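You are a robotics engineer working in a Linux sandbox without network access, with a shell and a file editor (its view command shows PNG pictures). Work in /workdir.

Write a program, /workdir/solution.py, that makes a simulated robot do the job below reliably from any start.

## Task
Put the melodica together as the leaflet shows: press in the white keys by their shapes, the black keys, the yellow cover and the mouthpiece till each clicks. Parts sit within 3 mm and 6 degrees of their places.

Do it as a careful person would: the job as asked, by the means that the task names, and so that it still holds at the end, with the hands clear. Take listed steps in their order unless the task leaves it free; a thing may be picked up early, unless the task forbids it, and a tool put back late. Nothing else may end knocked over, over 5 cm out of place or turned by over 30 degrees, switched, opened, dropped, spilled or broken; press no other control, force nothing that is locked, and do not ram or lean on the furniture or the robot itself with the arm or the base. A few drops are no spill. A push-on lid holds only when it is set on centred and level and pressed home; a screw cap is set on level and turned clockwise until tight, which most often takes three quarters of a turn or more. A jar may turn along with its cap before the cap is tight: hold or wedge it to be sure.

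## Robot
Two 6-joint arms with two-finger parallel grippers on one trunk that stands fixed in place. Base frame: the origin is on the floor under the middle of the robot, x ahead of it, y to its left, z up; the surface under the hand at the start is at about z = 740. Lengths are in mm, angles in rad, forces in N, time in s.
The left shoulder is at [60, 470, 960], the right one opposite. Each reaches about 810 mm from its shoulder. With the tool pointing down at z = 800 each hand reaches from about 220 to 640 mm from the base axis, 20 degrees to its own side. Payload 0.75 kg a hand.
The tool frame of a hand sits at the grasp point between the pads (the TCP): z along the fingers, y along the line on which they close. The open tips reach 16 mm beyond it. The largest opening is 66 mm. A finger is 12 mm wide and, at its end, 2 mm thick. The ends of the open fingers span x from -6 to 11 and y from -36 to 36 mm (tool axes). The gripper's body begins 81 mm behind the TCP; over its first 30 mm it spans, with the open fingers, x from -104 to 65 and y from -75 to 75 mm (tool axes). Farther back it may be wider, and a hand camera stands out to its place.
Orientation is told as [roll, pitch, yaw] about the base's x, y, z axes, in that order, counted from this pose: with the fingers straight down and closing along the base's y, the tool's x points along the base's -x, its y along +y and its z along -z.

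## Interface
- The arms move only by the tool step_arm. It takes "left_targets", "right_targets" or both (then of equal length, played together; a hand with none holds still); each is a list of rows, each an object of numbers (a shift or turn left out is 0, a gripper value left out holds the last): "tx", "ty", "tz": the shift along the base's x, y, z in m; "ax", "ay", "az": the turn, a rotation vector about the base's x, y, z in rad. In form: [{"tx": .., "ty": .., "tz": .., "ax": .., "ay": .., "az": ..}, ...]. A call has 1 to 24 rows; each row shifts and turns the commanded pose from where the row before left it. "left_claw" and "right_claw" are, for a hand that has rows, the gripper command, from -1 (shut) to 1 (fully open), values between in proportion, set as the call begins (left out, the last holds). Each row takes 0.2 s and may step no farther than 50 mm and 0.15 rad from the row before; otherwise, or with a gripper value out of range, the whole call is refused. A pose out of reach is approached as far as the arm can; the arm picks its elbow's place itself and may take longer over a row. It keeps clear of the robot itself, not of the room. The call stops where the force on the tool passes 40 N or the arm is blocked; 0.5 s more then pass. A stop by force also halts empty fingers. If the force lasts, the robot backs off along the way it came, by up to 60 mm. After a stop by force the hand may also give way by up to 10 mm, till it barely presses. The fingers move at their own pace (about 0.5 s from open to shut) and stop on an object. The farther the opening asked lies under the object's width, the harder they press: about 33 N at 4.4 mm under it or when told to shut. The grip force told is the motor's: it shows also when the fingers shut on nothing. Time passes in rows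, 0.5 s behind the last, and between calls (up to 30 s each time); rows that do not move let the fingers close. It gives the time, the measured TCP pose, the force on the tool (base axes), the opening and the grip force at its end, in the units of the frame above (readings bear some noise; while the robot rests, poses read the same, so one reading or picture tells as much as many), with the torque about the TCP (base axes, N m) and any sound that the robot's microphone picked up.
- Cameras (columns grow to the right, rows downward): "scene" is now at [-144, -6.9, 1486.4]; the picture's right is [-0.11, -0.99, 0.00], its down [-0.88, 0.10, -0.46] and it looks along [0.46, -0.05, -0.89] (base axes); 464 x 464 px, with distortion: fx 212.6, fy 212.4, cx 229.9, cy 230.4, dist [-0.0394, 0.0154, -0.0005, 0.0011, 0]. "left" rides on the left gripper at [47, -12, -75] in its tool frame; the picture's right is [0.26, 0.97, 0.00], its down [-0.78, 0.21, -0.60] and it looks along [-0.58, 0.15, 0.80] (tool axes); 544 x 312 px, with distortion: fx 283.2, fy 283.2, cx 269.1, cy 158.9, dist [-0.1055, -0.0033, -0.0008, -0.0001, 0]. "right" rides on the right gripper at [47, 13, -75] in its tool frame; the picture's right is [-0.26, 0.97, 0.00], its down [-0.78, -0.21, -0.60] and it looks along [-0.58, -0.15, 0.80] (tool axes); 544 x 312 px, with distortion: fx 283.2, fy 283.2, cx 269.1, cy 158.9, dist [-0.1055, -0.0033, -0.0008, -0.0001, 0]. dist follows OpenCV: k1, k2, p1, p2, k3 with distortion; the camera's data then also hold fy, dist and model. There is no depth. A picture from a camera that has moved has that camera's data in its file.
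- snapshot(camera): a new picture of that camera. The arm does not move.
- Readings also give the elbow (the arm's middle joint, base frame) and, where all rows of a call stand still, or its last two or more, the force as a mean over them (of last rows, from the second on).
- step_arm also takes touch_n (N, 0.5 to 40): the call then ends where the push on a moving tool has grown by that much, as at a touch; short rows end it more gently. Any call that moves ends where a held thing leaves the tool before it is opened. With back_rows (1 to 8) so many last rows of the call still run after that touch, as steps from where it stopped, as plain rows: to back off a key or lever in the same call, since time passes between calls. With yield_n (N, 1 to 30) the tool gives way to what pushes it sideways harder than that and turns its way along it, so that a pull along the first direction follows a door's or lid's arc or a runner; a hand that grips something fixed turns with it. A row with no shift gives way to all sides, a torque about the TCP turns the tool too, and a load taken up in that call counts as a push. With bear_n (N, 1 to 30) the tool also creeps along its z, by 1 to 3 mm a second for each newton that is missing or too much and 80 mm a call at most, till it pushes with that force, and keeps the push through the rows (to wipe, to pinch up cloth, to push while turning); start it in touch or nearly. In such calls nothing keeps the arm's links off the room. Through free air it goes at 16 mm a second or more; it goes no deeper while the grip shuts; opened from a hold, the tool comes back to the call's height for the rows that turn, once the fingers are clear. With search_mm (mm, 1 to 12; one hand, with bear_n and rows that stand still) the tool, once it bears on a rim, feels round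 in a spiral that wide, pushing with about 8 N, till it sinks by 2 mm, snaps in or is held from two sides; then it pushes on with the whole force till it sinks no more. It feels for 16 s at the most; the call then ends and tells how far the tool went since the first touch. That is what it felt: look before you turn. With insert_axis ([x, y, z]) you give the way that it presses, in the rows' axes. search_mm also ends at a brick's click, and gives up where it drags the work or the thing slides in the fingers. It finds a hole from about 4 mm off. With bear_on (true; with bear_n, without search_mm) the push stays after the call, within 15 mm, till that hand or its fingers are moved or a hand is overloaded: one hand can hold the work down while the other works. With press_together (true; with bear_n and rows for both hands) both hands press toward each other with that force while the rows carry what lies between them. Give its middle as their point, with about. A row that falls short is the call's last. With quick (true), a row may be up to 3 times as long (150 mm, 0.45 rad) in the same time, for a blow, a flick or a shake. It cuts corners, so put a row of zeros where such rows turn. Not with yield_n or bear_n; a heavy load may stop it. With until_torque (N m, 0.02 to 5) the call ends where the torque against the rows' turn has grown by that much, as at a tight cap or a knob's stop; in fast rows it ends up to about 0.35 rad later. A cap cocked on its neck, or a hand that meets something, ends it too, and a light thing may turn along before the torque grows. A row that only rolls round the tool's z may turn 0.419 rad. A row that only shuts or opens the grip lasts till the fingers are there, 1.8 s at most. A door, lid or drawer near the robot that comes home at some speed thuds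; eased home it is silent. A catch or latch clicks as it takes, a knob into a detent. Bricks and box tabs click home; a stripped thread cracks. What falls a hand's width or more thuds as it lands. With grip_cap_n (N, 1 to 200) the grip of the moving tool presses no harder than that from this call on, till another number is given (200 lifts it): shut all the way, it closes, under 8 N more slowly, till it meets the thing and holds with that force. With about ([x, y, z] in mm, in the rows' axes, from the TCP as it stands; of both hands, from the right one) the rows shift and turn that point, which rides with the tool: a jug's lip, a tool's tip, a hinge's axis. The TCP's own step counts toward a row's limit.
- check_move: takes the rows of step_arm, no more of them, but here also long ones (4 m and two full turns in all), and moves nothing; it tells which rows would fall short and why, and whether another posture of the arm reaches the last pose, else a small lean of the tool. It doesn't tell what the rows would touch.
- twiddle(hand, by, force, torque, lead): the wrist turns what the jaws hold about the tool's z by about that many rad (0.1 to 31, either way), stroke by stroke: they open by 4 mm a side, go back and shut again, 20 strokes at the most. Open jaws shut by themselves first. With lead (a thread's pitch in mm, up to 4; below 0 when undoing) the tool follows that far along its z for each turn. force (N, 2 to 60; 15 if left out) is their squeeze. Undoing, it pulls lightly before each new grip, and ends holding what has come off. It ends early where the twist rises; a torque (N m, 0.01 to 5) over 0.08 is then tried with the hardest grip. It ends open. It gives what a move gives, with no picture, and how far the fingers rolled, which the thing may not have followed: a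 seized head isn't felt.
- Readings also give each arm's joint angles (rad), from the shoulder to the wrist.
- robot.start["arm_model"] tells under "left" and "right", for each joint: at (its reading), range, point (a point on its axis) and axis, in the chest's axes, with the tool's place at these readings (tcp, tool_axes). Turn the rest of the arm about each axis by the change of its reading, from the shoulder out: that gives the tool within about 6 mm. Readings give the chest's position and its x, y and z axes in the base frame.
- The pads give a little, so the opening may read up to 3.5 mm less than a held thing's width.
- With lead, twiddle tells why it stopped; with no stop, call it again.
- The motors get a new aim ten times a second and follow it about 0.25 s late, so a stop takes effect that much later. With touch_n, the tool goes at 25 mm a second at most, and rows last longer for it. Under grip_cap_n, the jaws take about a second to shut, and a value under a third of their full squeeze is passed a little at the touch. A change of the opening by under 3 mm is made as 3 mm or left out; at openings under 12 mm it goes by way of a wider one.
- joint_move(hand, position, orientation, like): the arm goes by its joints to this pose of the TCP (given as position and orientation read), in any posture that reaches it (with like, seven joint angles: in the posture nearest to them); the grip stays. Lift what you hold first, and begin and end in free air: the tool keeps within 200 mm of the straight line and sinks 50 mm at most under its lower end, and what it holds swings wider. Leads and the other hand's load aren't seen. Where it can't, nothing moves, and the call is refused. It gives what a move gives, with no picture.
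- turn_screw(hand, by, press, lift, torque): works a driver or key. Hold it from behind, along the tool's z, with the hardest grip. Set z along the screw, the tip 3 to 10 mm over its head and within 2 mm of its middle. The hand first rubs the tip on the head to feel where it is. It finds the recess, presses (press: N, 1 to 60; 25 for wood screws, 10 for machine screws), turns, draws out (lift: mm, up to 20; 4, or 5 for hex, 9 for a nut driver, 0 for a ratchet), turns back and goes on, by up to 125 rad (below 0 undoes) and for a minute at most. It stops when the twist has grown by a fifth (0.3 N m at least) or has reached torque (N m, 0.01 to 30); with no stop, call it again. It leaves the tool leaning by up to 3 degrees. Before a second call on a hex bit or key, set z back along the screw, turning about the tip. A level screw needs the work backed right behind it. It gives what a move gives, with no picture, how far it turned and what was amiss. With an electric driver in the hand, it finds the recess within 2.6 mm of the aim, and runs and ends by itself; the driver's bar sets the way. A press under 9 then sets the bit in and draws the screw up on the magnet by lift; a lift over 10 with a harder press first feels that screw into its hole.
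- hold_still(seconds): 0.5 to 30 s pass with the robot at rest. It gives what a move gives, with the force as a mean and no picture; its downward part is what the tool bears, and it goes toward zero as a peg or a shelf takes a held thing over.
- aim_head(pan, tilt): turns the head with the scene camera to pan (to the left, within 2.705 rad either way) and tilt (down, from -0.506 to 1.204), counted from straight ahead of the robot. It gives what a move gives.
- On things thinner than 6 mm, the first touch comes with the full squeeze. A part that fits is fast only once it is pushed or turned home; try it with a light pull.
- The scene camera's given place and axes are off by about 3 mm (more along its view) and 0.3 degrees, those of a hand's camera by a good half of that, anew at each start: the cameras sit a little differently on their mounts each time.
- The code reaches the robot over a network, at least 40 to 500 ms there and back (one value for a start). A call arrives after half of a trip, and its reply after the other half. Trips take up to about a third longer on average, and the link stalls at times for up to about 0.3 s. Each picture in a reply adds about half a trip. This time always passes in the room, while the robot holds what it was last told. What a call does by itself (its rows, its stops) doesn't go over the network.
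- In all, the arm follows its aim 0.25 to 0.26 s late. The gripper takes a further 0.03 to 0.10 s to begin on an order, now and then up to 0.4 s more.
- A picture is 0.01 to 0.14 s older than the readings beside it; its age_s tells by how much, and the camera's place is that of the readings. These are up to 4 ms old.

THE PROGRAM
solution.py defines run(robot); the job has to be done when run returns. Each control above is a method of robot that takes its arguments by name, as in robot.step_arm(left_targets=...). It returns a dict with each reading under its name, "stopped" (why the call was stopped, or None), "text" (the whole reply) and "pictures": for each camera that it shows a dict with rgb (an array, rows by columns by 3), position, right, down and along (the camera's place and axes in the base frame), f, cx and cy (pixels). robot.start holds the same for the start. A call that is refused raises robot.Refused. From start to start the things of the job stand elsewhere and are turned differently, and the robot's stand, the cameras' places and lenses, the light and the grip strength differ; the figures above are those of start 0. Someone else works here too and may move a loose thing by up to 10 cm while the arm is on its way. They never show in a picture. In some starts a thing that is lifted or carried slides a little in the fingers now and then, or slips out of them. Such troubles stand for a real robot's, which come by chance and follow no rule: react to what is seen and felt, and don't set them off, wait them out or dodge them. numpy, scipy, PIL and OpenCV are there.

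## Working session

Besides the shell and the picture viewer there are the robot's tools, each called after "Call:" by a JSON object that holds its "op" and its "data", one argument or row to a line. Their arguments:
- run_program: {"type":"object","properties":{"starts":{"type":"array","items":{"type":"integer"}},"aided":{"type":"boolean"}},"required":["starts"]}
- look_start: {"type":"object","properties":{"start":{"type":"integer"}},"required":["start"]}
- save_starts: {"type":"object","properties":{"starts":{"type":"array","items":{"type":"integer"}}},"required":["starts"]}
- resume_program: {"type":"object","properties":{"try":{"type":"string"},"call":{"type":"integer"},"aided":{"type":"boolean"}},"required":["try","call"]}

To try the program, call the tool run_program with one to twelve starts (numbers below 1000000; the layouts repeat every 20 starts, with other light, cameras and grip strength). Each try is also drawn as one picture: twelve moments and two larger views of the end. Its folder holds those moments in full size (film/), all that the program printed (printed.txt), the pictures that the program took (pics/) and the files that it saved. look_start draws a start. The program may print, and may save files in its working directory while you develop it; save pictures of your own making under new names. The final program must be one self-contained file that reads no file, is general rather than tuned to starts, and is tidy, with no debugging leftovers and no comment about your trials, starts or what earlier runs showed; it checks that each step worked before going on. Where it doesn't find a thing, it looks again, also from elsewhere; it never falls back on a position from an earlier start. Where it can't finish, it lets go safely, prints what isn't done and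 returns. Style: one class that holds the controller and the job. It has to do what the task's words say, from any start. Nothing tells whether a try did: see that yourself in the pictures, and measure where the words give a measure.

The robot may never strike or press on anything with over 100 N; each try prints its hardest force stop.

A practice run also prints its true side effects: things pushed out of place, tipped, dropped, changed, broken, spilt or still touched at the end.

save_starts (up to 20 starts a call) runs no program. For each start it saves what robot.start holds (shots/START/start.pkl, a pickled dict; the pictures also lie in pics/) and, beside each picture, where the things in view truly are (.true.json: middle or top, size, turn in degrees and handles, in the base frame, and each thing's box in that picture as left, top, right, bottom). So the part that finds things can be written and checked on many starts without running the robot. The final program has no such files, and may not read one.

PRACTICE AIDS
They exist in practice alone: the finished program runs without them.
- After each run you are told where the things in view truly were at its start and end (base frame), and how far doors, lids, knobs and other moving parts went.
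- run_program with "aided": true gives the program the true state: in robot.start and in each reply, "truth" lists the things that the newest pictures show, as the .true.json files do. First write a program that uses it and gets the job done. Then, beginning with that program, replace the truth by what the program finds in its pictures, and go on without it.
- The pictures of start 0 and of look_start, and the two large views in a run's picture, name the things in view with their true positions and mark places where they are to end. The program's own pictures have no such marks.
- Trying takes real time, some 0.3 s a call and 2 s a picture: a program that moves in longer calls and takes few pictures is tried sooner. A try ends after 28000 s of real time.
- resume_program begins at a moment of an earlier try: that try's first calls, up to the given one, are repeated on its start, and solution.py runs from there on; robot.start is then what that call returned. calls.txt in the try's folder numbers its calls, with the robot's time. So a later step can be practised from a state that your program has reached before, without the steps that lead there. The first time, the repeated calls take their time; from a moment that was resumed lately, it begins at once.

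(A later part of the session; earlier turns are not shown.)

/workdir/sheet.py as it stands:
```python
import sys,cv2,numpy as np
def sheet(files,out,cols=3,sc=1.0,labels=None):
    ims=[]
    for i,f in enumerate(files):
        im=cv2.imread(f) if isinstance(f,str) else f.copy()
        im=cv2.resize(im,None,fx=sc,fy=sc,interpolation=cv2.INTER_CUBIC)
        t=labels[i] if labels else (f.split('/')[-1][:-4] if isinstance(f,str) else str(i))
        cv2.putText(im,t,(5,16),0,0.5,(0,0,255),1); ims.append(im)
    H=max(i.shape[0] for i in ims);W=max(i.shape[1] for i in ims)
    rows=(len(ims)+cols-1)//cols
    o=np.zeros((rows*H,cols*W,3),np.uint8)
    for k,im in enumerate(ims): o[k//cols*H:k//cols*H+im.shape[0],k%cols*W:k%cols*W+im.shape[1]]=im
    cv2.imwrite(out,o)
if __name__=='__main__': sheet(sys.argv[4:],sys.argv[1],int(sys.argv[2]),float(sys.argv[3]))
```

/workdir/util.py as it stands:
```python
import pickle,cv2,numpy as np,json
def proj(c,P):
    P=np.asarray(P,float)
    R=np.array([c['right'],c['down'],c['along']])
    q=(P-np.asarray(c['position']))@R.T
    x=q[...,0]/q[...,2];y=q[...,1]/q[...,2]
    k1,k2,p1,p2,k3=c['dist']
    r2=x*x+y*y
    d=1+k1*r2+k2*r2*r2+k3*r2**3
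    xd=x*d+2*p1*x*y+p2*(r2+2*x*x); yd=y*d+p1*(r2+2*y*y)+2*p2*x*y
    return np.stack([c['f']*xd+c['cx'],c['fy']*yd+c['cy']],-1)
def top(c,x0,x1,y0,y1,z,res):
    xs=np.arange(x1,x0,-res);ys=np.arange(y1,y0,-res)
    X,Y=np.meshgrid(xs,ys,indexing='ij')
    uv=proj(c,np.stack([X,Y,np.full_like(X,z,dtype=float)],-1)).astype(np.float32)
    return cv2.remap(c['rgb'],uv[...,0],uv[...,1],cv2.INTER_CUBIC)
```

Call:
{"op": "run_program", "data": {
  "starts": [1,17],
  "aided": true
}}

```text
start 1: the program ran to its end; ended at 190 s after 181 calls; force stops 0; side effects: none; picture: runs/004_start1/film.png
truly, at the start (base frame, mm): melodica body middle [453.0, -18.0, 758.0], turned -90.0 degrees; white melodica key middle [329.0, -365.0, 758.0], turned -91.0 degrees; white melodica key middle [417.0, -183.0, 750.0], turned -90.0 degrees; white melodica key middle [470.0, -321.0, 758.0], turned -91.0 degrees; white melodica key middle [335.0, -430.0, 758.0], turned -95.0 degrees; white melodica key middle [330.0, -275.0, 758.0], turned -91.0 degrees; white melodica key middle [469.0, -366.0, 758.0], turned -91.0 degrees; white melodica key middle [471.0, -231.0, 758.0], turned -91.0 degrees; white melodica key middle [330.0, -320.0, 758.0], turned -91.0 degrees; white melodica key middle [620.0, -394.0, 750.0], turned 146.0 degrees; white melodica key middle [470.0, -276.0, 758.0], turned -91.0 degrees; black melodica key middle [428.0, 423.0, 763.0], turned -95.0 degrees; black melodica key middle [424.0, 378.0, 763.0], turned -95.0 degrees; black melodica key middle [420.0, 334.0, 763.0], turned -95.0 degrees; black melodica key middle [435.0, 196.0, 745.0], turned 5.0 degrees; black melodica key middle [557.0, 439.0, 749.0], turned 84.0 degrees
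truly, at the end (base frame, mm): melodica body middle [453.0, -18.0, 758.0], turned -90.0 degrees; white melodica key middle [329.0, -365.0, 758.0], turned -91.0 degrees; white melodica key middle [417.0, -183.0, 750.0], turned -90.0 degrees; white melodica key middle [470.0, -321.0, 758.0], turned -91.0 degrees; white melodica key middle [335.0, -430.0, 758.0], turned -95.0 degrees; white melodica key middle [330.0, -275.0, 758.0], turned -91.0 degrees; white melodica key middle [469.0, -366.0, 758.0], turned -91.0 degrees; white melodica key middle [471.0, -231.0, 758.0], turned -91.0 degrees; white melodica key middle [330.0, -320.0, 758.0], turned -91.0 degrees; white melodica key middle [620.0, -394.0, 750.0], turned 146.0 degrees; white melodica key middle [470.0, -276.0, 758.0], turned -91.0 degrees; black melodica key middle [428.0, 423.0, 763.0], turned -95.0 degrees; black melodica key middle [424.0, 378.0, 763.0], turned -95.0 degrees; black melodica key middle [420.0, 334.0, 763.0], turned -95.0 degrees; black melodica key middle [435.0, 196.0, 745.0], turned 5.0 degrees; black melodica key middle [557.0, 439.0, 749.0], turned 84.0 degrees
/workdir/runs/004_start1 True 2 1798955707.5817719
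1798955869.8056912

start 17: the program ran to its end; ended at 225 s after 181 calls; force stops 0; side effects: none; picture: runs/004_start17/film.png
truly, at the start (base frame, mm): melodica body middle [403.0, -18.0, 758.0], turned -90.0 degrees; white melodica key middle [276.0, -392.0, 758.0], turned -93.0 degrees; white melodica key middle [283.0, -258.0, 758.0], turned -93.0 degrees; white melodica key middle [418.0, -355.0, 758.0], turned -93.0 degrees; white melodica key middle [294.0, -479.0, 754.0], turned -93.0 degrees; white melodica key middle [280.0, -302.0, 758.0], turned -93.0 degrees; white melodica key middle [415.0, -400.0, 758.0], turned -93.0 degrees; white melodica key middle [422.0, -265.0, 758.0], turned -93.0 degrees; white melodica key middle [278.0, -347.0, 758.0], turned -93.0 degrees; white melodica key middle [579.0, -436.0, 750.0], turned -68.0 degrees; white melodica key middle [420.0, -310.0, 758.0], turned -93.0 degrees; black melodica key middle [278.0, 478.0, 745.0], turned 168.0 degrees; black melodica key middle [401.0, 317.0, 763.0], turned -90.0 degrees; black melodica key middle [362.0, 281.0, 750.0], turned -180.0 degrees; black melodica key middle [434.0, 202.0, 750.0], turned -90.0 degrees; black melodica key middle [602.0, 409.0, 745.0], turned 64.0 degrees
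truly, at the end (base frame, mm): melodica body middle [403.0, -18.0, 758.0], turned -90.0 degrees; white melodica key middle [276.0, -392.0, 758.0], turned -93.0 degrees; white melodica key middle [283.0, -258.0, 758.0], turned -93.0 degrees; white melodica key middle [418.0, -355.0, 758.0], turned -93.0 degrees; white melodica key middle [294.0, -479.0, 754.0], turned -93.0 degrees; white melodica key middle [280.0, -302.0, 758.0], turned -93.0 degrees; white melodica key middle [415.0, -400.0, 758.0], turned -93.0 degrees; white melodica key middle [422.0, -265.0, 758.0], turned -93.0 degrees; white melodica key middle [278.0, -347.0, 758.0], turned -93.0 degrees; white melodica key middle [579.0, -436.0, 750.0], turned -68.0 degrees; white melodica key middle [420.0, -310.0, 758.0], turned -93.0 degrees; black melodica key middle [278.0, 478.0, 745.0], turned 168.0 degrees; black melodica key middle [401.0, 317.0, 763.0], turned -90.0 degrees; black melodica key middle [362.0, 281.0, 750.0], turned -180.0 degrees; black melodica key middle [434.0, 202.0, 750.0], turned -90.0 degrees; black melodica key middle [602.0, 409.0, 745.0], turned 64.0 degrees
/workdir/runs/004_start17 True 2 1798955705.5036864
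1798955889.1307473
```

```bash
cd /workdir; cat >> util.py <<'E'
from scipy.spatial.transform import Rotation as Rot
np.set_printoptions(precision=2,suppress=True,linewidth=200)
R0=np.diag([-1.,1,-1])
def Rof(o): return Rot.from_euler('xyz',o).as_matrix()@R0
def Kof(c): return np.array([[c['f'],0,c['cx']],[0,c['fy'],c['cy']],[0,0,1]])
def undist(c,uv):
    return cv2.undistortPointsIter(np.asarray(uv,float).reshape(-1,1,2),Kof(c),np.asarray(c['dist'],float),None,None,(3,30,1e-9)).reshape(-1,2)
def back(c,uv,z):
    n=undist(c,uv); d=np.c_[n,np.ones(len(n))]@np.array([c['right'],c['down'],c['along']])
    return c['position']+d*((z-c['position'][2])/d[:,2:])
def holes0(rgb):
    g=cv2.cvtColor(rgb,cv2.COLOR_RGB2GRAY).astype(np.float32)
    k=cv2.getStructuringElement(cv2.MORPH_ELLIPSE,(25,25))
    bg=cv2.morphologyEx(cv2.GaussianBlur(g,(0,0),1),cv2.MORPH_CLOSE,k)
    r=g/np.maximum(bg,1)
    n,lab,st,ce=cv2.connectedComponentsWithStats((r<0.6).astype(np.uint8))
    out=[]
    for i in range(1,n):
        x,y,w,h,a=st[i]
        if a<4 or a>400 or max(w,h)>3*min(w,h) or a<0.5*w*h or x<4 or y<4 or x+w>540 or y+h>308: continue
        sl=np.s_[y-4:y+h+4,x-4:x+w+4]; m=(lab[sl]==i).astype(np.uint8)
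        m2=cv2.dilate(m,np.ones((5,5)))>0; ring=(cv2.dilate(m,np.ones((7,7)))>0)&~m2
        col=rgb[sl][ring].astype(float); gm=g[sl][ring]
        if gm.min()<0.75*np.median(gm) or np.median(gm)<110 or ((col.max(1)-col.min(1))/col.max(1)).max()>0.25: continue
        wt=np.clip((0.85-g[sl]/np.median(gm))/0.45,0,1)*m2
        yy,xx=np.mgrid[sl]
        out.append([(wt*xx).sum()/wt.sum(),(wt*yy).sum()/wt.sum(),wt.sum()])
    return np.array(out).reshape(-1,3)
E
cat > a1.py <<'E'
from util import *
L=pickle.load(open('runs/004_start1/log.pkl','rb'))
S=[l for l in L if l['kind']=='snap' and l['tag']=='cal']
H=[holes0(s['pic']['rgb']) for s in S]
print([len(h) for h in H])
i=int(np.argmax([len(h) for h in H]))
P=back(S[i]['pic'],H[i][:,:2],757)
Q=np.c_[-(P[:,1]+18),P[:,0]-453]
print(i,Q[np.lexsort((Q[:,0],np.round(Q[:,1]/30)))].round(1).tolist())
from sheet import sheet
sheet([s['pic']['rgb'][:,:,::-1] for s in S[::3]],'v/a.jpg',4,0.85)
prev=None
for l in L:
    if l['kind']=='step' and l['h']=='right':
        p=np.array(l['rep']['right_position'])
        if l['tag'] in('zero','small'): print(np.array([l['rows'][0][k] for k in('tx','ty','tz')])*1000,p,p-prev,np.array(l['rep']['right_orientation'])*57.3,l['rep']['right_ft_force'],l['rep']['time_s'])
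        prev=p
E
python3 a1.py
```

```text
[27, 25, 20, 33, 29, 24, 27, 29, 29, 21, 29, 19, 24, 25, 25, 25, 22, 27, 24, 29, 20, 24, 28, 22, 28, 12, 22, 21, 32, 28, 30, 22, 31, 23, 30, 31, 28, 23, 25, 23, 25, 25, 24, 28]
3 [[-73.5, -36.9], [-51.9, -37.2], [-30.2, -37.6], [-8.5, -38.0], [13.3, -38.4], [35.3, -38.9], [57.2, -39.2], [79.1, -39.7], [101.4, -40.1], [-83.6, 1.2], [-62.1, 0.9], [-18.5, 0.1], [3.4, -0.3], [25.2, -0.5], [69.1, -1.3], [91.2, -1.5], [-97.2, 37.4], [-72.1, 37.0], [-47.6, 36.6], [-31.6, 36.3], [-7.0, 36.0], [15.0, 35.7], [39.8, 35.3], [56.2, 35.2], [81.0, 35.1], [106.1, 34.6], [-82.8, 48.7], [-61.1, 48.4], [-17.8, 47.9], [4.1, 47.5], [26.1, 47.5], [92.5, 46.5], [216.4, 132.9]]
[0. 0. 0.] [442.4 -74.5 819.5] [ 0.8 -0.6 -0.1] [  0.63 -23.03   0.  ] [1.4, 1.4, 3.2] 65.3
[1. 0. 0.] [442.3 -74.5 819.2] [-0.1  0.  -0.3] [  0.69 -23.03   0.  ] [0.5, 2.0, 3.5] 66.7
[1. 0. 0.] [441.7 -75.  816.7] [-0.6 -0.5 -2.5] [  0.4  -22.86   0.11] [-5.6, -6.6, 3.1] 68.0
[1. 0. 0.] [442.  -75.4 816.4] [ 0.3 -0.4 -0.3] [  0.29 -22.81   0.17] [-5.4, -6.6, 3.0] 69.4
[1. 0. 0.] [443.1 -76.7 815.3] [ 1.1 -1.3 -1.1] [  0.17 -22.81   0.29] [-7.5, -8.7, 2.2] 70.8
[1. 0. 0.] [444.2 -75.6 815.5] [1.1 1.1 0.2] [  0.17 -22.81   0.4 ] [-8.3, -10.4, 1.3] 72.1
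[-1.  0.  0.] [444.3 -75.6 815.5] [0.1 0.  0. ] [  0.17 -22.81   0.4 ] [-4.7, -6.8, 2.2] 73.5
[-1.  0.  0.] [444.3 -75.6 815.5] [0. 0. 0.] [  0.17 -22.81   0.4 ] [-2.3, -2.3, 0.8] 74.8
[-1.  0.  0.] [444.3 -75.6 815.5] [0. 0. 0.] [  0.29 -22.81   0.23] [0.6, 0.6, 1.9] 76.2
[-1.  0.  0.] [444.2 -75.8 815.3] [-0.1 -0.2 -0.2] [  0.29 -22.81   0.  ] [3.2, 3.0, 2.7] 77.6
[-1.  0.  0.] [443.  -77.4 813.3] [-1.2 -1.6 -2. ] [  0.17 -22.69   0.  ] [4.9, 5.1, 2.2] 79.0
[3. 0. 0.] [442.8 -77.3 813.2] [-0.2  0.1 -0.1] [  0.11 -22.75   0.23] [-3.4, -3.8, 1.7] 80.4
[3. 0. 0.] [444.7 -76.5 814.7] [1.9 0.8 1.5] [  0.17 -22.81   0.46] [-7.3, -10.1, 2.2] 81.7
[-3.  0.  0.] [444.7 -76.5 814.7] [0. 0. 0.] [  0.29 -22.81   0.17] [0.5, 0.9, 1.0] 83.1
[-3.  0.  0.] [442.7 -77.8 812.8] [-2.  -1.3 -1.9] [  0.11 -22.58   0.  ] [4.7, 5.7, 0.9] 84.4
[0. 1. 0.] [442.2 -77.3 812.8] [-0.5  0.5  0. ] [  0.11 -22.58   0.  ] [2.3, 2.3, 1.0] 85.9
[0. 1. 0.] [441.8 -76.9 812.6] [-0.4  0.4 -0.2] [  0.11 -22.58   0.11] [-4.3, -4.9, 1.4] 87.3
[0. 1. 0.] [442.4 -75.6 814.3] [0.6 1.3 1.7] [  0.23 -22.81   0.  ] [-7.0, -9.5, 1.1] 88.7
[0. 1. 0.] [442.  -74.9 814.6] [-0.4  0.7  0.3] [  0.29 -22.81   0.11] [-6.7, -10.5, 1.0] 90.1
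[0. 1. 0.] [441.7 -73.2 815.5] [-0.3  1.7  0.9] [  0.34 -22.92   0.17] [-8.1, -11.1, 2.4] 91.5
[ 0. -1.  0.] [441.7 -73.2 815.5] [0. 0. 0.] [  0.34 -22.92   0.17] [-2.2, -3.1, 3.3] 92.8
[ 0. -1.  0.] [441.7 -73.2 815.5] [0. 0. 0.] [  0.34 -22.92   0.17] [1.6, 1.0, 3.0] 94.2
[ 0. -1.  0.] [441.1 -73.5 814.9] [-0.6 -0.3 -0.6] [  0.34 -22.81   0.17] [3.1, 4.9, 1.7] 95.5
[ 0. -1.  0.] [441.1 -73.5 814.8] [ 0.   0.  -0.1] [  0.34 -22.81   0.17] [2.7, 2.9, 1.8] 96.9
[ 0. -1.  0.] [440.9 -74.  813.9] [-0.2 -0.5 -0.9] [  0.17 -22.69   0.34] [3.4, 4.8, 1.3] 98.3
[0. 3. 0.] [440.6 -74.3 813.4] [-0.3 -0.3 -0.5] [  0.17 -22.69   0.34] [-6.7, -9.0, 1.2] 99.7
[0. 3. 0.] [441.3 -72.4 814.6] [0.7 1.9 1.2] [  0.29 -22.81   0.17] [-6.3, -10.4, 2.5] 101.1
[ 0. -3.  0.] [441.2 -72.4 814.6] [-0.1  0.   0. ] [  0.29 -22.81   0.17] [-1.8, -1.3, 2.2] 102.4
[ 0. -3.  0.] [439.9 -74.3 811.8] [-1.3 -1.9 -2.8] [  0.   -22.58   0.4 ] [5.4, 6.9, 0.5] 103.9
[0. 0. 1.] [438.7 -75.2 810.2] [-1.2 -0.9 -1.6] [ -0.11 -22.52   0.52] [5.4, 8.1, -1.6] 105.2
[0. 0. 1.] [439.  -75.5 810.2] [ 0.3 -0.3  0. ] [ -0.11 -22.52   0.52] [4.2, 7.3, -2.6] 106.6
[0. 0. 1.] [439.2 -75.6 810.2] [ 0.2 -0.1  0. ] [ -0.17 -22.52   0.52] [4.5, 6.8, -4.2] 108.0
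[0. 0. 1.] [439.1 -76.1 810.1] [-0.1 -0.5 -0.1] [ -0.29 -22.4    0.57] [1.8, 3.3, -4.3] 109.3
[0. 0. 1.] [439.  -76.3 810.1] [-0.1 -0.2  0. ] [ -0.4  -22.4    0.63] [2.7, 4.3, -5.0] 110.7
[ 0.  0. -1.] [439.  -76.3 810.1] [0. 0. 0.] [ -0.4  -22.4    0.63] [4.8, 7.0, -3.3] 112.1
[ 0.  0. -1.] [439.  -76.3 810.1] [0. 0. 0.] [ -0.4  -22.4    0.63] [4.6, 6.5, -2.9] 113.4
[ 0.  0. -1.] [439.  -76.3 810.1] [0. 0. 0.] [ -0.4  -22.4    0.63] [1.0, 1.6, -1.5] 114.9
[ 0.  0. -1.] [439.  -76.1 810.1] [0.  0.2 0. ] [ -0.29 -22.4    0.63] [4.1, 6.9, -0.8] 116.2
[ 0.  0. -1.] [439.1 -75.9 810.1] [0.1 0.2 0. ] [ -0.23 -22.4    0.52] [3.8, 4.2, -1.7] 117.6
[0. 0. 3.] [439.1 -75.9 810.1] [0. 0. 0.] [ -0.23 -22.4    0.52] [2.5, 3.2, -2.7] 118.9
[0. 0. 3.] [438.5 -77.1 810.1] [-0.6 -1.2  0. ] [ -0.57 -22.18   0.63] [0.6, 0.6, -5.4] 120.3
[ 0.  0. -3.] [438.5 -77.1 810.1] [0. 0. 0.] [ -0.57 -22.18   0.63] [0.2, 0.6, -3.0] 121.7
[ 0.  0. -3.] [438.9 -76.2 810.1] [0.4 0.9 0. ] [ -0.29 -22.29   0.52] [1.9, 3.3, -0.2] 123.0/workdir/util.py:43: RuntimeWarning: invalid value encountered in scalar divide
  out.append([(wt*xx).sum()/wt.sum(),(wt*yy).sum()/wt.sum(),wt.sum()])
```

View /workdir/v/a.jpg

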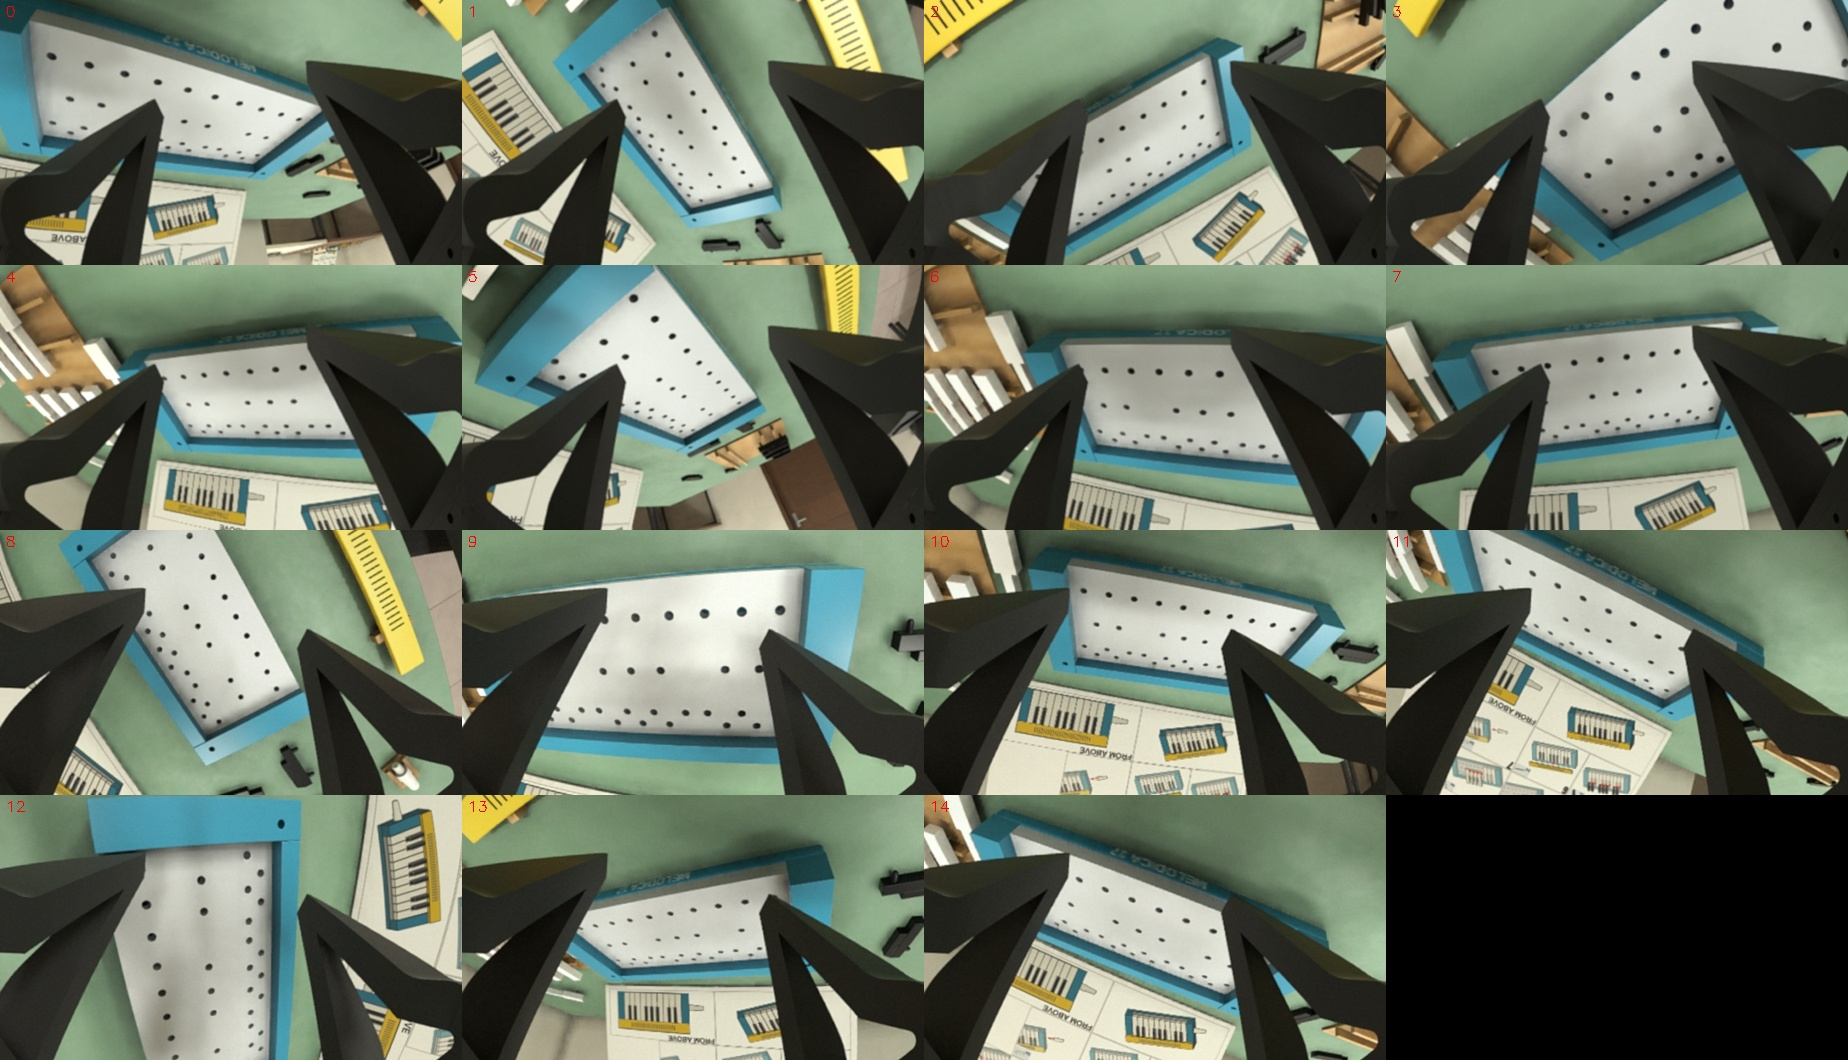

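```bash
cd /workdir; cat > a2.py <<'E'
from util import *
from scipy.optimize import least_squares
from scipy.spatial import cKDTree
def layout(p):
    yf,ym,yw,yb,off=p
    xw=np.arange(10)*22-99.; sh=np.array([-1,0,1,-1,0,0,1,-1,0,1]); xb=np.array([-88,-66,-22,0,22,66,88.])
    return np.vstack([np.c_[xw,[yf]*10],np.c_[xw+off*sh,[yw]*10],np.c_[xb,[ym]*7],np.c_[xb,[yb]*7]])
p0=[-38.6,0,36,47.7,2.8]
def match(c,H,B):
    M=layout(p0); Mw=np.c_[B[0]+M[:,1],B[1]-M[:,0],[757.]*34]
    P=back(c,H[:,:2],757)[:,:2]; z=P[:,0]+1j*P[:,1]; m=Mw[:,0]+1j*Mw[:,1]
    tr=cKDTree(Mw[:,:2]); best=(-1,)
    zc=np.median(z.real)+1j*np.median(z.imag)
    for a in np.arange(-.12,.121,.02):
      for sc in (0.94,.97,1,1.03,1.06):
        zz=(z-zc)*np.exp(1j*a)*sc+zc
        for i in np.argsort(abs(z-zc))[:2]:
          for t in m-zz[i]:
            if abs(t)>35: continue
            d,j=tr.query(np.c_[(zz+t).real,(zz+t).imag]); s=np.exp(-d*d/12).sum()
            if s>best[0]: best=(s,d,j)
    _,d,j=best; ok=d<4
    for it in range(3):
        r=cv2.solvePnP(Mw[j[ok]],H[ok,:2].copy(),Kof(c),c['dist'],flags=cv2.SOLVEPNP_ITERATIVE)
        uv=cv2.projectPoints(Mw,r[1],r[2],Kof(c),c['dist'])[0][:,0]
        d,j=cKDTree(uv).query(H[:,:2]); ok=d<2.0
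    return j[ok],H[ok,:2],np.r_[r[1].ravel(),r[2].ravel()],H[ok,2]
for run,B in(('004_start1',(453,-18)),('004_start17',(403,-18))):
    L=pickle.load(open(f'runs/{run}/log.pkl','rb'))
    S=[l for l in L if l['kind']=='snap']
    for s in S:
        H=holes0(s['pic']['rgb']); H=H[np.isfinite(H).all(1)]
        s['j'],s['uv'],s['rt'],s['ar']=match(s['pic'],H,B)
    C=[s for s in S if s['tag']=='cal']
    def res(p,SS=C):
        M=layout([-38.6,*p[:4]]); Mw=np.c_[B[0]+M[:,1],B[1]-M[:,0],[757.]*34]; o=[]
        for s in SS:
            c=s['pic'];K=Kof(c); q=p[4:8] if s['h']=='left' else p[8:12]
            K[0,0]+=q[0];K[1,1]+=q[0];K[0,2]+=q[1];K[1,2]+=q[2]; D=c['dist']+np.array([q[3]*.01,0,0,0,0])
            r,t=cv2.solvePnPRefineLM(Mw[s['j']],s['uv'].copy(),K,D,s['rt'][:3].copy().reshape(3,1),s['rt'][3:].copy().reshape(3,1),criteria=(3,100,1e-14))
            s['rt']=np.r_[r.ravel(),t.ravel()]
            o.append((cv2.projectPoints(Mw[s['j']],r,t,K,D)[0][:,0]-s['uv']).ravel())
        return np.concatenate(o)
    x=np.array(p0[1:]+[0]*8,float)
    for it in range(4):
        r0=res(x); J=np.array([(res(x+np.eye(12)[k]*.05)-r0)/.05 for k in range(12)]).T
        x-=np.linalg.lstsq(J,r0,rcond=None)[0]
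    print(run,x,res(x).std(),C[0]['pic']['f'],C[0]['pic']['cx'],C[0]['pic']['dist'])
    x[4:]=0; print(res(x,S).std())
    for s in S: s['pic']={k:v for k,v in s['pic'].items() if k!='rgb'}
    pickle.dump(L,open(f'runs/{run}/fit.pkl','wb'))
    for s in C[::2]:
        c=s['pic']; Rt=Rot.from_rotvec(s['rt'][:3]).as_matrix().T; pt=-Rt@s['rt'][3:]
        Rr=np.array([c['right'],c['down'],c['along']]).T; h=s['h']
        dR=Rt@Rr.T; tcp=np.array(s['rep'][h+'_position']); RT=Rof(s['rep'][h+'_orientation'])
        w=Rot.from_matrix(dR).as_rotvec()*57.3
        print(h,np.array(s['rep'][h+'_joint angles'])[[0,1,3,4,5,6]],'dcam',pt-c['position'],'dtcp',pt+dR@(tcp-c['position'])-tcp,'w',w,'wtool',RT.T@w)
E
python3 a2.py 2>&1 | grep -v -i 'warn\|out.append'
```

```text
004_start1 [-0.75 35.07 46.54  2.82  0.88 -1.23  0.42  0.04  1.69 -0.65  1.34  0.  ] 0.08853466878829484 283.2 269.1 [-0.11 -0.   -0.   -0.    0.  ]
0.09512137525959197
right [ 1.01  0.54  1.64 -0.16  0.59  0.41] dcam [ 2.44 -5.4  -2.66] dtcp [ 2.21 -3.72 -1.66] w [ 0.69 -0.49  0.97] wtool [-0.55 -0.8  -0.84]
right [ 0.81  0.42  1.96 -0.06  0.3  -0.41] dcam [ 5.16 -8.25 -2.69] dtcp [ 4.99 -7.08 -1.28] w [ 0.65 -0.84  0.77] wtool [ 0.3  -1.04 -0.74]
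right [ 0.7   1.07  0.64  0.18  1.69 -0.47] dcam [ 8.49 -5.62 -2.87] dtcp [ 8.08 -2.79 -1.64] w [ 1.9  -0.21  1.12] wtool [-0.34 -1.44 -1.65]
right [1.01 0.56 1.47 0.12 0.75 1.05] dcam [ 0.52 -2.77 -1.07] dtcp [ 1.36 -1.12 -0.22] w [ 0.73 -0.77  0.77] wtool [-0.88 -0.37 -0.9 ]
right [ 0.6   0.93  0.94  0.47  1.41 -0.86] dcam [ 9.11 -6.32 -3.99] dtcp [ 9.37 -4.32 -1.84] w [ 1.88 -0.9   0.61] wtool [ 0.22 -1.59 -1.46]
right [ 1.07  0.69  1.25 -0.21  1.33  0.83] dcam [ 0.45 -3.24 -0.95] dtcp [ 0.1  -0.84 -1.67] w [0.89 0.53 1.33] wtool [-1.08 -0.06 -1.29]
right [ 1.1   1.    0.66 -0.23  1.69  1.13] dcam [ 0.35 -1.04 -0.83] dtcp [ 0.5   1.32 -1.99] w [0.75 0.74 1.61] wtool [-0.92  0.3  -1.66]
right [ 1.09  0.61  1.41 -0.18  0.92  1.03] dcam [-0.25 -3.22 -1.59] dtcp [-0.19 -1.2  -1.41] w [ 0.62 -0.12  1.19] wtool [-0.86 -0.13 -1.02]
right [ 0.99  0.98  0.76 -0.17  1.61  0.91] dcam [ 1.51 -2.49 -1.15] dtcp [ 1.64  0.19 -2.15] w [1.11 0.51 1.53] wtool [-1.17 -0.01 -1.57]
right [ 1.02  0.94  0.84 -0.17  1.55  0.92] dcam [ 1.3  -2.62 -1.  ] dtcp [ 1.22  0.05 -2.01] w [1.04 0.61 1.54] wtool [-1.14  0.07 -1.59]
right [ 0.62  0.4   1.89  0.25  0.49 -1.22] dcam [ 7.59 -8.67 -1.62] dtcp [ 7.61 -7.71 -0.36] w [ 0.69 -0.98  0.73] wtool [ 0.8  -0.82 -0.82]
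left [ 0.78  0.8   1.12  0.41  1.17 -0.43] dcam [ 7.86  3.02 -9.4 ] dtcp [  6.24   4.15 -10.8 ] w [ 2.01 -1.8  -3.78] wtool [-1.86  2.12  3.68]
left [0.8  0.86 0.74 0.41 1.4  1.6 ] dcam [  1.61   0.22 -10.08] dtcp [ 4.97  3.74 -9.31] w [ 2.56 -1.73 -3.22] wtool [-1.75 -2.7   3.09]
left [1.02 0.97 0.85 0.01 1.03 1.56] dcam [  1.9    0.49 -12.38] dtcp [ 5.69  1.87 -9.68] w [ 3.1  -2.17 -3.25] wtool [-1.55 -2.36  4.11]
left [ 0.67  0.96  0.75  0.21  1.6  -0.79] dcam [10.22  2.59 -5.85] dtcp [ 9.02  5.48 -7.64] w [ 2.08 -1.06 -3.13] wtool [-1.22  2.7   2.54]
left [ 1.16  0.92  0.74 -0.21  1.34  1.16] dcam [ 4.7   2.47 -8.22] dtcp [ 7.53  2.75 -5.19] w [ 3.04 -2.31 -2.62] wtool [-2.36 -2.1   3.39]
left [0.96 0.64 1.28 0.06 1.02 0.11] dcam [ 7.71  4.29 -8.21] dtcp [ 7.66  4.28 -8.23] w [ 2.52 -2.16 -3.66] wtool [-2.56  0.69  4.17]
left [ 1.13  0.69  1.3  -0.36  0.85  2.  ] dcam [ 2.76  1.2  -9.89] dtcp [ 6.67  1.72 -6.03] w [ 3.37 -2.22 -3.13] wtool [-0.5  -2.4   4.48]
left [ 1.01  0.81  1.14 -0.52  1.24 -0.56] dcam [11.31 -0.21 -1.43] dtcp [11.76  1.93 -1.95] w [ 2.98 -1.38 -3.05] wtool [-1.94  1.99  3.52]
left [0.98 0.72 1.14 0.09 1.11 0.89] dcam [ 4.6   4.28 -9.16] dtcp [ 6.89  4.75 -7.65] w [ 2.77 -1.94 -3.58] wtool [-2.75 -1.09  3.94]
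left [ 0.88  0.49  1.69  0.11  0.64 -0.27] dcam [ 8.33  4.09 -7.65] dtcp [ 6.17  3.53 -8.72] w [ 2.51 -1.8  -4.13] wtool [-1.29  1.36  4.81]
left [ 1.11  0.63  1.51 -0.33  0.64  1.41] dcam [  4.2    3.53 -10.7 ] dtcp [ 6.3   2.13 -7.88] w [ 3.12 -2.47 -3.54] wtool [-1.54 -1.45  4.89]
004_start17 [-0.74 35.09 46.49  2.8   0.22 -1.05 -0.48  0.03  0.08 -0.66 -0.41  0.03] 0.10098409129507357 283.2 269.1 [-0.11 -0.   -0.   -0.    0.  ]
0.0942324711706659
right [ 1.1   0.48  1.74 -0.22  0.56  0.55] dcam [15.58 -9.86  0.59] dtcp [ 14.   -13.87  -3.9 ] w [-0.74  3.77 -3.11] wtool [-0.62  3.23  3.68]
right [ 0.91  0.35  2.09 -0.24  0.26 -0.14] dcam [13.76 30.55 -0.52] dtcp [14.07 27.03 -4.55] w [-0.56  4.1  -3.62] wtool [-2.1   2.65  4.34]
right [ 0.76  0.88  1.03  0.2   1.49 -0.46] dcam [15.88 -8.96  3.16] dtcp [ 9.48 -6.63  4.04] w [ 1.64  4.87 -0.94] wtool [-5.22  0.18  0.29]
right [0.88 0.81 0.88 0.26 1.58 1.02] dcam [ 16.59 -12.39   7.91] dtcp [  9.35 -10.57   6.15] w [1.16 4.71 0.07] wtool [-0.41  4.83 -0.08]
right [ 1.13  0.5   1.46 -0.06  0.96  1.51] dcam [ 15.3  -10.78   2.53] dtcp [  9.05 -13.16  -0.85] w [-0.6   4.32 -1.94] wtool [2.22 3.36 2.57]
right [ 0.67  0.79  0.97  0.3   1.74 -0.15] dcam [ 18.   -11.96   6.19] dtcp [11.04 -8.6   7.24] w [ 2.25  4.69 -0.14] wtool [-4.85  1.73 -0.74]
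right [ 1.15  0.62  1.38 -0.2   1.28  0.93] dcam [ 13.87 -10.26   4.6 ] dtcp [  7.79 -13.37   0.44] w [-0.62  4.48 -2.45] wtool [-0.59  4.9   1.43]
right [ 1.18  0.89  0.89 -0.2   1.6   1.24] dcam [ 14.17 -10.37   5.42] dtcp [  7.74 -12.65   1.75] w [-0.7   4.69 -1.69] wtool [1.01 4.93 0.21]
right [ 1.07  0.88  0.93 -0.11  1.46  0.53] dcam [14.95 -9.03  4.95] dtcp [  8.41 -10.49   1.08] w [-0.14  4.85 -1.6 ] wtool [-2.53  4.38  0.74]
right [ 0.73  0.39  1.87  0.58  0.72 -0.91] dcam [13.5  -6.2   2.27] dtcp [10.97 -4.47  3.48] w [ 2.41  4.41 -1.29] wtool [-4.15 -1.25  2.84]
right [ 0.62  0.53  1.74  0.7   0.81 -1.16] dcam [15.32 -5.37  1.77] dtcp [13.41 -3.12  4.67] w [ 3.1   4.06 -1.1 ] wtool [-3.89 -2.41  2.54]
left [1.04 0.85 0.77 0.06 1.64 0.35] dcam [-2.38 -2.43 -3.36] dtcp [ 0.76 -2.64 -1.92] w [-0.26 -2.2   0.25] wtool [-1.16 -1.86 -0.38]
left [ 0.81  0.98  0.75  0.35  1.48 -0.56] dcam [ 1.48 -0.01 -4.89] dtcp [ 4.27  0.61 -5.26] w [ 0.49 -1.92  0.49] wtool [-2.03 -0.11 -0.23]
left [ 0.84  0.72  1.29  0.43  1.09 -0.41] dcam [-0.31  1.06 -6.04] dtcp [ 1.95  1.44 -5.73] w [ 0.3  -1.87  0.1 ] wtool [-1.75 -0.6   0.41]
left [0.87 0.69 1.03 0.4  1.26 1.62] dcam [ 0.31 -5.87 -1.44] dtcp [ 2.67 -5.16 -1.11] w [ 0.42 -1.58  0.41] wtool [ 0.95 -1.39  0.14]
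left [ 1.1   0.89  1.04 -0.02  0.94  1.65] dcam [-3.69 -7.22 -3.41] dtcp [-1.44 -8.09 -2.2 ] w [-0.48 -1.64 -0.3 ] wtool [ 1.25 -1.03  0.62]
left [ 0.73  0.77  1.12  0.21  1.42 -0.77] dcam [ 3.11  2.61 -4.16] dtcp [ 5.75  3.19 -4.55] w [ 0.44 -1.97  0.07] wtool [-2.01  0.18 -0.08]
left [ 1.24  0.83  0.92 -0.22  1.27  1.26] dcam [-4.57 -6.   -2.83] dtcp [-2.64 -7.26 -0.99] w [-0.87 -1.76 -0.3 ] wtool [ 0.88 -1.78  0.16]
left [1.05 0.55 1.45 0.04 0.93 0.21] dcam [-2.25 -0.3  -4.36] dtcp [-0.46 -1.26 -2.44] w [-0.59 -1.85 -0.37] wtool [-0.85 -1.65  0.68]
left [ 1.24  0.56  1.7  -0.55  0.59  1.84] dcam [-7.64 -5.31 -3.35] dtcp [-6.75 -7.67 -2.31] w [-0.97 -0.89 -1.19] wtool [ 1.49 -0.37  0.88]
left [ 0.81  0.54  1.45  0.24  1.11 -0.48] dcam [ 0.89  2.31 -4.23] dtcp [ 3.21  2.46 -3.64] w [ 0.13 -1.94 -0.03] wtool [-1.83 -0.55  0.37]
left [0.96 0.5  1.61 0.23 0.74 1.  ] dcam [-3.44 -2.67 -3.75] dtcp [-1.25 -3.05 -2.35] w [-0.1  -1.68 -0.31] wtool [ 0.41 -1.43  0.84]
```

```bash
cd /workdir; cat > a3.py <<'E'
from util import *
from scipy.optimize import least_squares
def T(R=np.eye(3),t=(0,0,0)):
    M=np.eye(4);M[:3,:3]=R;M[:3,3]=t;return M
def E6(v): return T(Rot.from_rotvec(v[3:]).as_matrix(),v[:3])
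IDX=[0,1,3,4,5,6]
def fk(m,q,full=False):
    M=T(t=(0,0,960)); fr=[]
    for i,a in zip(IDX,q):
        R=Rot.from_rotvec(np.array(m['axis'][i])*(a-m['at'][i])).as_matrix();p=np.array(m['point'][i])
        fr.append((M[:3,:3]@p+M[:3,3],M[:3,:3]@m['axis'][i]))
        M=M@T(R,p-R@p)
    M=M@T(Rot.from_matrix(np.array(m['tool_axes']).T).as_matrix(),m['tcp'])
    return (M,fr) if full else M
def grav(m,q):
    M,fr=fk(m,q,True)
    ms=[(0.8,(fr[1][0]*.33+fr[2][0]*.67),1),(0.75,(fr[2][0]*.45+fr[4][0]*.55),2),(0.75,fr[4][0]*.5+M[:3,3]*.5,5)]
    return np.array([sum(np.cross(p-fr[j][0],[0,0,-9.81*k])@fr[j][1] for k,p,l in ms if l>=j)/1000 for j in range(6)])
if __name__=='__main__':
  for n in (1,17):
    L=pickle.load(open(f'runs/004_start{n}/fit.pkl','rb')); st=pickle.load(open(f'shots/{n}/start.pkl','rb'))
    for h in('right','left'):
        m=st['arm_model'][h]
        C=[l for l in L if l['kind']=='snap' and l['h']==h and l['tag']=='cal']
        Q=[np.array(s['rep'][h+'_joint angles'])[IDX] for s in C]
        TT=[T(Rof(s['rep'][h+'_orientation']),s['rep'][h+'_position']) for s in C]
        d=np.array([t[:3,3]-fk(m,q)[:3,3] for q,t in zip(Q,TT)]); print(n,h,'read-fk',d.mean(0),d.std(0))
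        X=[np.linalg.inv(t)@T(np.array([s['pic'][k] for k in('right','down','along')]).T,s['pic']['position']) for s,t in zip(C,TT)]
        X=T(Rot.from_matrix([x[:3,:3] for x in X]).mean().as_matrix(),np.mean([x[:3,3] for x in X],0))
        CT=[np.linalg.inv(T(Rot.from_rotvec(s['rt'][:3]).as_matrix(),s['rt'][3:])) for s in C]
        G=[grav(m,q) for q in Q]
        def res(p,use):
            p=p*use;o=[]
            for q,c,g in zip(Q,CT,G):
                M=E6(p[12:18])@fk(m,q+p[:6]+p[18:24]*g+p[24:30]*(q-np.mean(Q,0)))@E6(p[6:12])@X
                o.append(np.r_[M[:3,3]-c[:3,3],Rot.from_matrix(M[:3,:3]@c[:3,:3].T).as_rotvec()*57.3])
            return np.array(o)
        sig=np.r_[[.05]*6,[5]*3,[.05]*3,[5]*3,[.05]*3,[.05]*6,[.02]*6]
        for name,use in(('joint+camt+baset',np.r_[[1]*9,[0]*3,[1]*3,[0]*15]),('+grav',np.r_[[1]*9,[0]*3,[1]*3,[0]*3,[1]*6,[0]*6]),('+rots',np.r_[[1]*24,[0]*6]),('+gain',np.ones(30))):
            r=least_squares(lambda p:np.r_[(res(p,use)*[1,1,1,3,3,3]).ravel(),p/sig*.5],np.zeros(30),x_scale=sig,loss='cauchy')
            e=res(r.x,use); e=e[np.abs(e).max(1)<10]; print('  ',name,e.std(0))
            if name in('+rots',): print('     off',r.x[:6]*57.3,'cam',r.x[6:9],r.x[9:12]*57.3,'base',r.x[12:15],r.x[15:18]*57.3,'g',r.x[18:24]*57.3)
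E
python3 a3.py
```

```text
1 right read-fk [-0.    0.07 -0.07] [0.35 0.28 0.33]
   joint+camt+baset [0.52 0.87 0.82 0.26 0.15 0.12]
   +grav [0.53 0.85 0.75 0.2  0.15 0.12]
   +rots [0.52 0.73 0.71 0.09 0.12 0.15]
     off [-1.29 -0.1   1.7   1.19 -0.66 -0.92] cam [ 3.03 -1.66 -6.92] [ 0.02 -0.32 -0.92] base [ 1.14 -1.83 -7.78] [ 0.04 -0.32  1.06] g [-0.    0.04 -0.53 -0.02 -0.23  0.02]
   +gain [0.43 0.44 0.46 0.09 0.12 0.13]
1 left read-fk [ 0.04 -0.01  0.16] [0.26 0.28 0.43]
   joint+camt+baset [0.63 1.08 0.87 0.23 0.21 0.18]
   +grav [0.6  0.92 0.7  0.25 0.22 0.17]
   +rots [0.59 0.78 0.57 0.13 0.12 0.15]
     off [-0.42 -0.96  3.8  -2.54  1.34 -1.05] cam [ 1.38  1.91 -1.55] [-0.46 -0.32  1.05] base [ 0.49 -0.53 -7.67] [-0.02 -0.   -1.15] g [-0.    0.13 -1.18 -0.52 -0.67 -0.  ]
   +gain [0.59 0.4  0.42 0.14 0.11 0.14]
17 right read-fk [0.08 0.1  0.07] [0.26 0.21 0.36]
   joint+camt+baset [0.63 0.91 1.02 0.15 0.26 0.13]
   +grav [0.56 0.82 0.78 0.19 0.14 0.15]
   +rots [0.52 0.75 0.77 0.12 0.09 0.07]
     off [-1.91 -0.42  0.05  3.67  3.56 -0.27] cam [-0.51 -0.82 -3.  ] [-0.14 -0.18 -0.27] base [ 0.97 -0.1  -4.19] [0.38 0.43 0.92] g [-0.    0.03 -0.21 -0.32 -0.21  0.01]
   +gain [0.41 0.52 0.52 0.13 0.09 0.07]
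17 left read-fk [ 0.03  0.01 -0.03] [0.23 0.26 0.31]
   joint+camt+baset [0.79 1.12 0.85 0.14 0.17 0.15]
   +grav [0.8  0.99 0.7  0.16 0.17 0.15]
   +rots [0.76 0.95 0.66 0.11 0.13 0.14]
     off [ 0.78 -1.05  2.75 -1.68 -1.08  0.45] cam [ 4.65 -0.36 -4.21] [-0.18 -0.28 -0.45] base [-0.43 -0.34 -8.2 ] [0.08 0.32 0.2 ] g [-0.    0.07 -0.8  -0.39 -0.44  0.  ]
   +gain [0.78 0.45 0.42 0.12 0.13 0.13]
```

```bash
cd /workdir; cat > a4.py <<'E'
from a3 import *
def ik(m,M,q):
    q=q.copy()
    for i in range(20):
        F,fr=fk(m,q,True)
        J=np.array([np.r_[np.cross(a,F[:3,3]-p),a] for p,a in fr]).T
        q+=np.linalg.solve(J,np.r_[M[:3,3]-F[:3,3],Rot.from_matrix(M[:3,:3]@F[:3,:3].T).as_rotvec()])
    return q
if __name__=='__main__':
  import matplotlib; matplotlib.use('Agg'); import matplotlib.pyplot as plt
  fig,ax=plt.subplots(6,2,figsize=(18,13))
  for col,n in enumerate((1,17)):
    L=pickle.load(open(f'runs/004_start{n}/fit.pkl','rb')); st=pickle.load(open(f'shots/{n}/start.pkl','rb'))
    h='right'; m=st['arm_model'][h]
    p=np.array(st[h+'_position']);R=Rof(st[h+'_orientation']); D=[];Q=[]
    for l in L:
        if l['kind']!='step' or l['h']!=h: continue
        for r in l['rows']:
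            p=p+1000*np.array([r['tx'],r['ty'],r['tz']]);R=Rot.from_rotvec([r['ax'],r['ay'],r['az']]).as_matrix()@R
        rep=l['rep'];q=np.array(rep[h+'_joint angles'])[IDX]; q=ik(m,T(Rof(rep[h+'_orientation']),rep[h+'_position']),q)
        D.append(ik(m,T(R,p),q)-q);Q.append(q)
    D=np.array(D)*1000;Q=np.array(Q)*1000
    for j in range(6):
        dq=np.diff(Q[:,j],prepend=Q[0,j])
        ax[j,col].plot(D[:,j],'k-',lw=.5);ax[j,col].scatter(range(len(D)),D[:,j],c=np.clip(dq,-2,2),cmap='coolwarm',vmin=-2,vmax=2);ax[j,col].grid()
  plt.tight_layout();plt.savefig('v/a.png',dpi=80)
E
python3 a4.py
```

```text
Traceback (most recent call last):
  File "/workdir/a4.py", line 10, in <module>
    import matplotlib; matplotlib.use('Agg'); import matplotlib.pyplot as plt
    ^^^^^^^^^^^^^^^^^
ModuleNotFoundError: No module named 'matplotlib'
```

View /workdir/v/a.png

```text
The path /workdir/v/a.png does not exist. Please provide a valid path.
```

```bash
cd /workdir; cat > plot.py <<'E'
import cv2,numpy as np
def panel(y,c=None,x=None,W=700,H=170,title=''):
    y=np.asarray(y,float); line=x is None; x=np.arange(len(y)) if x is None else np.asarray(x,float)
    im=np.full((H,W,3),255,np.uint8); lo,hi=y.min(),y.max(); hi+=1e-9
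    f=lambda a,b:(int(50+(a-x.min())/(np.ptp(x)+1e-9)*(W-60)),int(H-10-(b-lo)/(hi-lo)*(H-20)))
    for v in np.linspace(lo,hi,5):
        p=f(x.min(),v); cv2.line(im,p,(W,p[1]),(220,220,220)); cv2.putText(im,'%.1f'%v,(0,p[1]+4),0,.4,(0,0,0))
    if line:
        for i in range(1,len(y)): cv2.line(im,f(x[i-1],y[i-1]),f(x[i],y[i]),(150,150,150))
    for i in range(len(y)):
        k=0 if c is None else float(np.clip(c[i],-1,1)); cv2.circle(im,f(x[i],y[i]),3,(int(255*max(0,-k)),int(160*(1-abs(k))),int(255*max(0,k))),-1)
    cv2.putText(im,title+' x:%.2f..%.2f'%(x.min(),x.max()),(60,12),0,.4,(0,0,0))
    return im
E
python3 - <<'E'
s=open('a4.py').read()
s=s.replace("  import matplotlib; matplotlib.use('Agg'); import matplotlib.pyplot as plt\n  fig,ax=plt.subplots(6,2,figsize=(18,13))","  from plot import panel; P=[]")
s=s.replace("ax[j,col].plot(D[:,j],'k-',lw=.5);ax[j,col].scatter(range(len(D)),D[:,j],c=np.clip(dq,-2,2),cmap='coolwarm',vmin=-2,vmax=2);ax[j,col].grid()","P.append(panel(D[:,j],dq))")
s=s.replace("plt.tight_layout();plt.savefig('v/a.png',dpi=80)","cv2.imwrite('v/a.png',np.hstack([np.vstack(P[:6]),np.vstack(P[6:])]))")
open('a4.py','w').write(s)
E
python3 a4.py
```

```text
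(no output)
```

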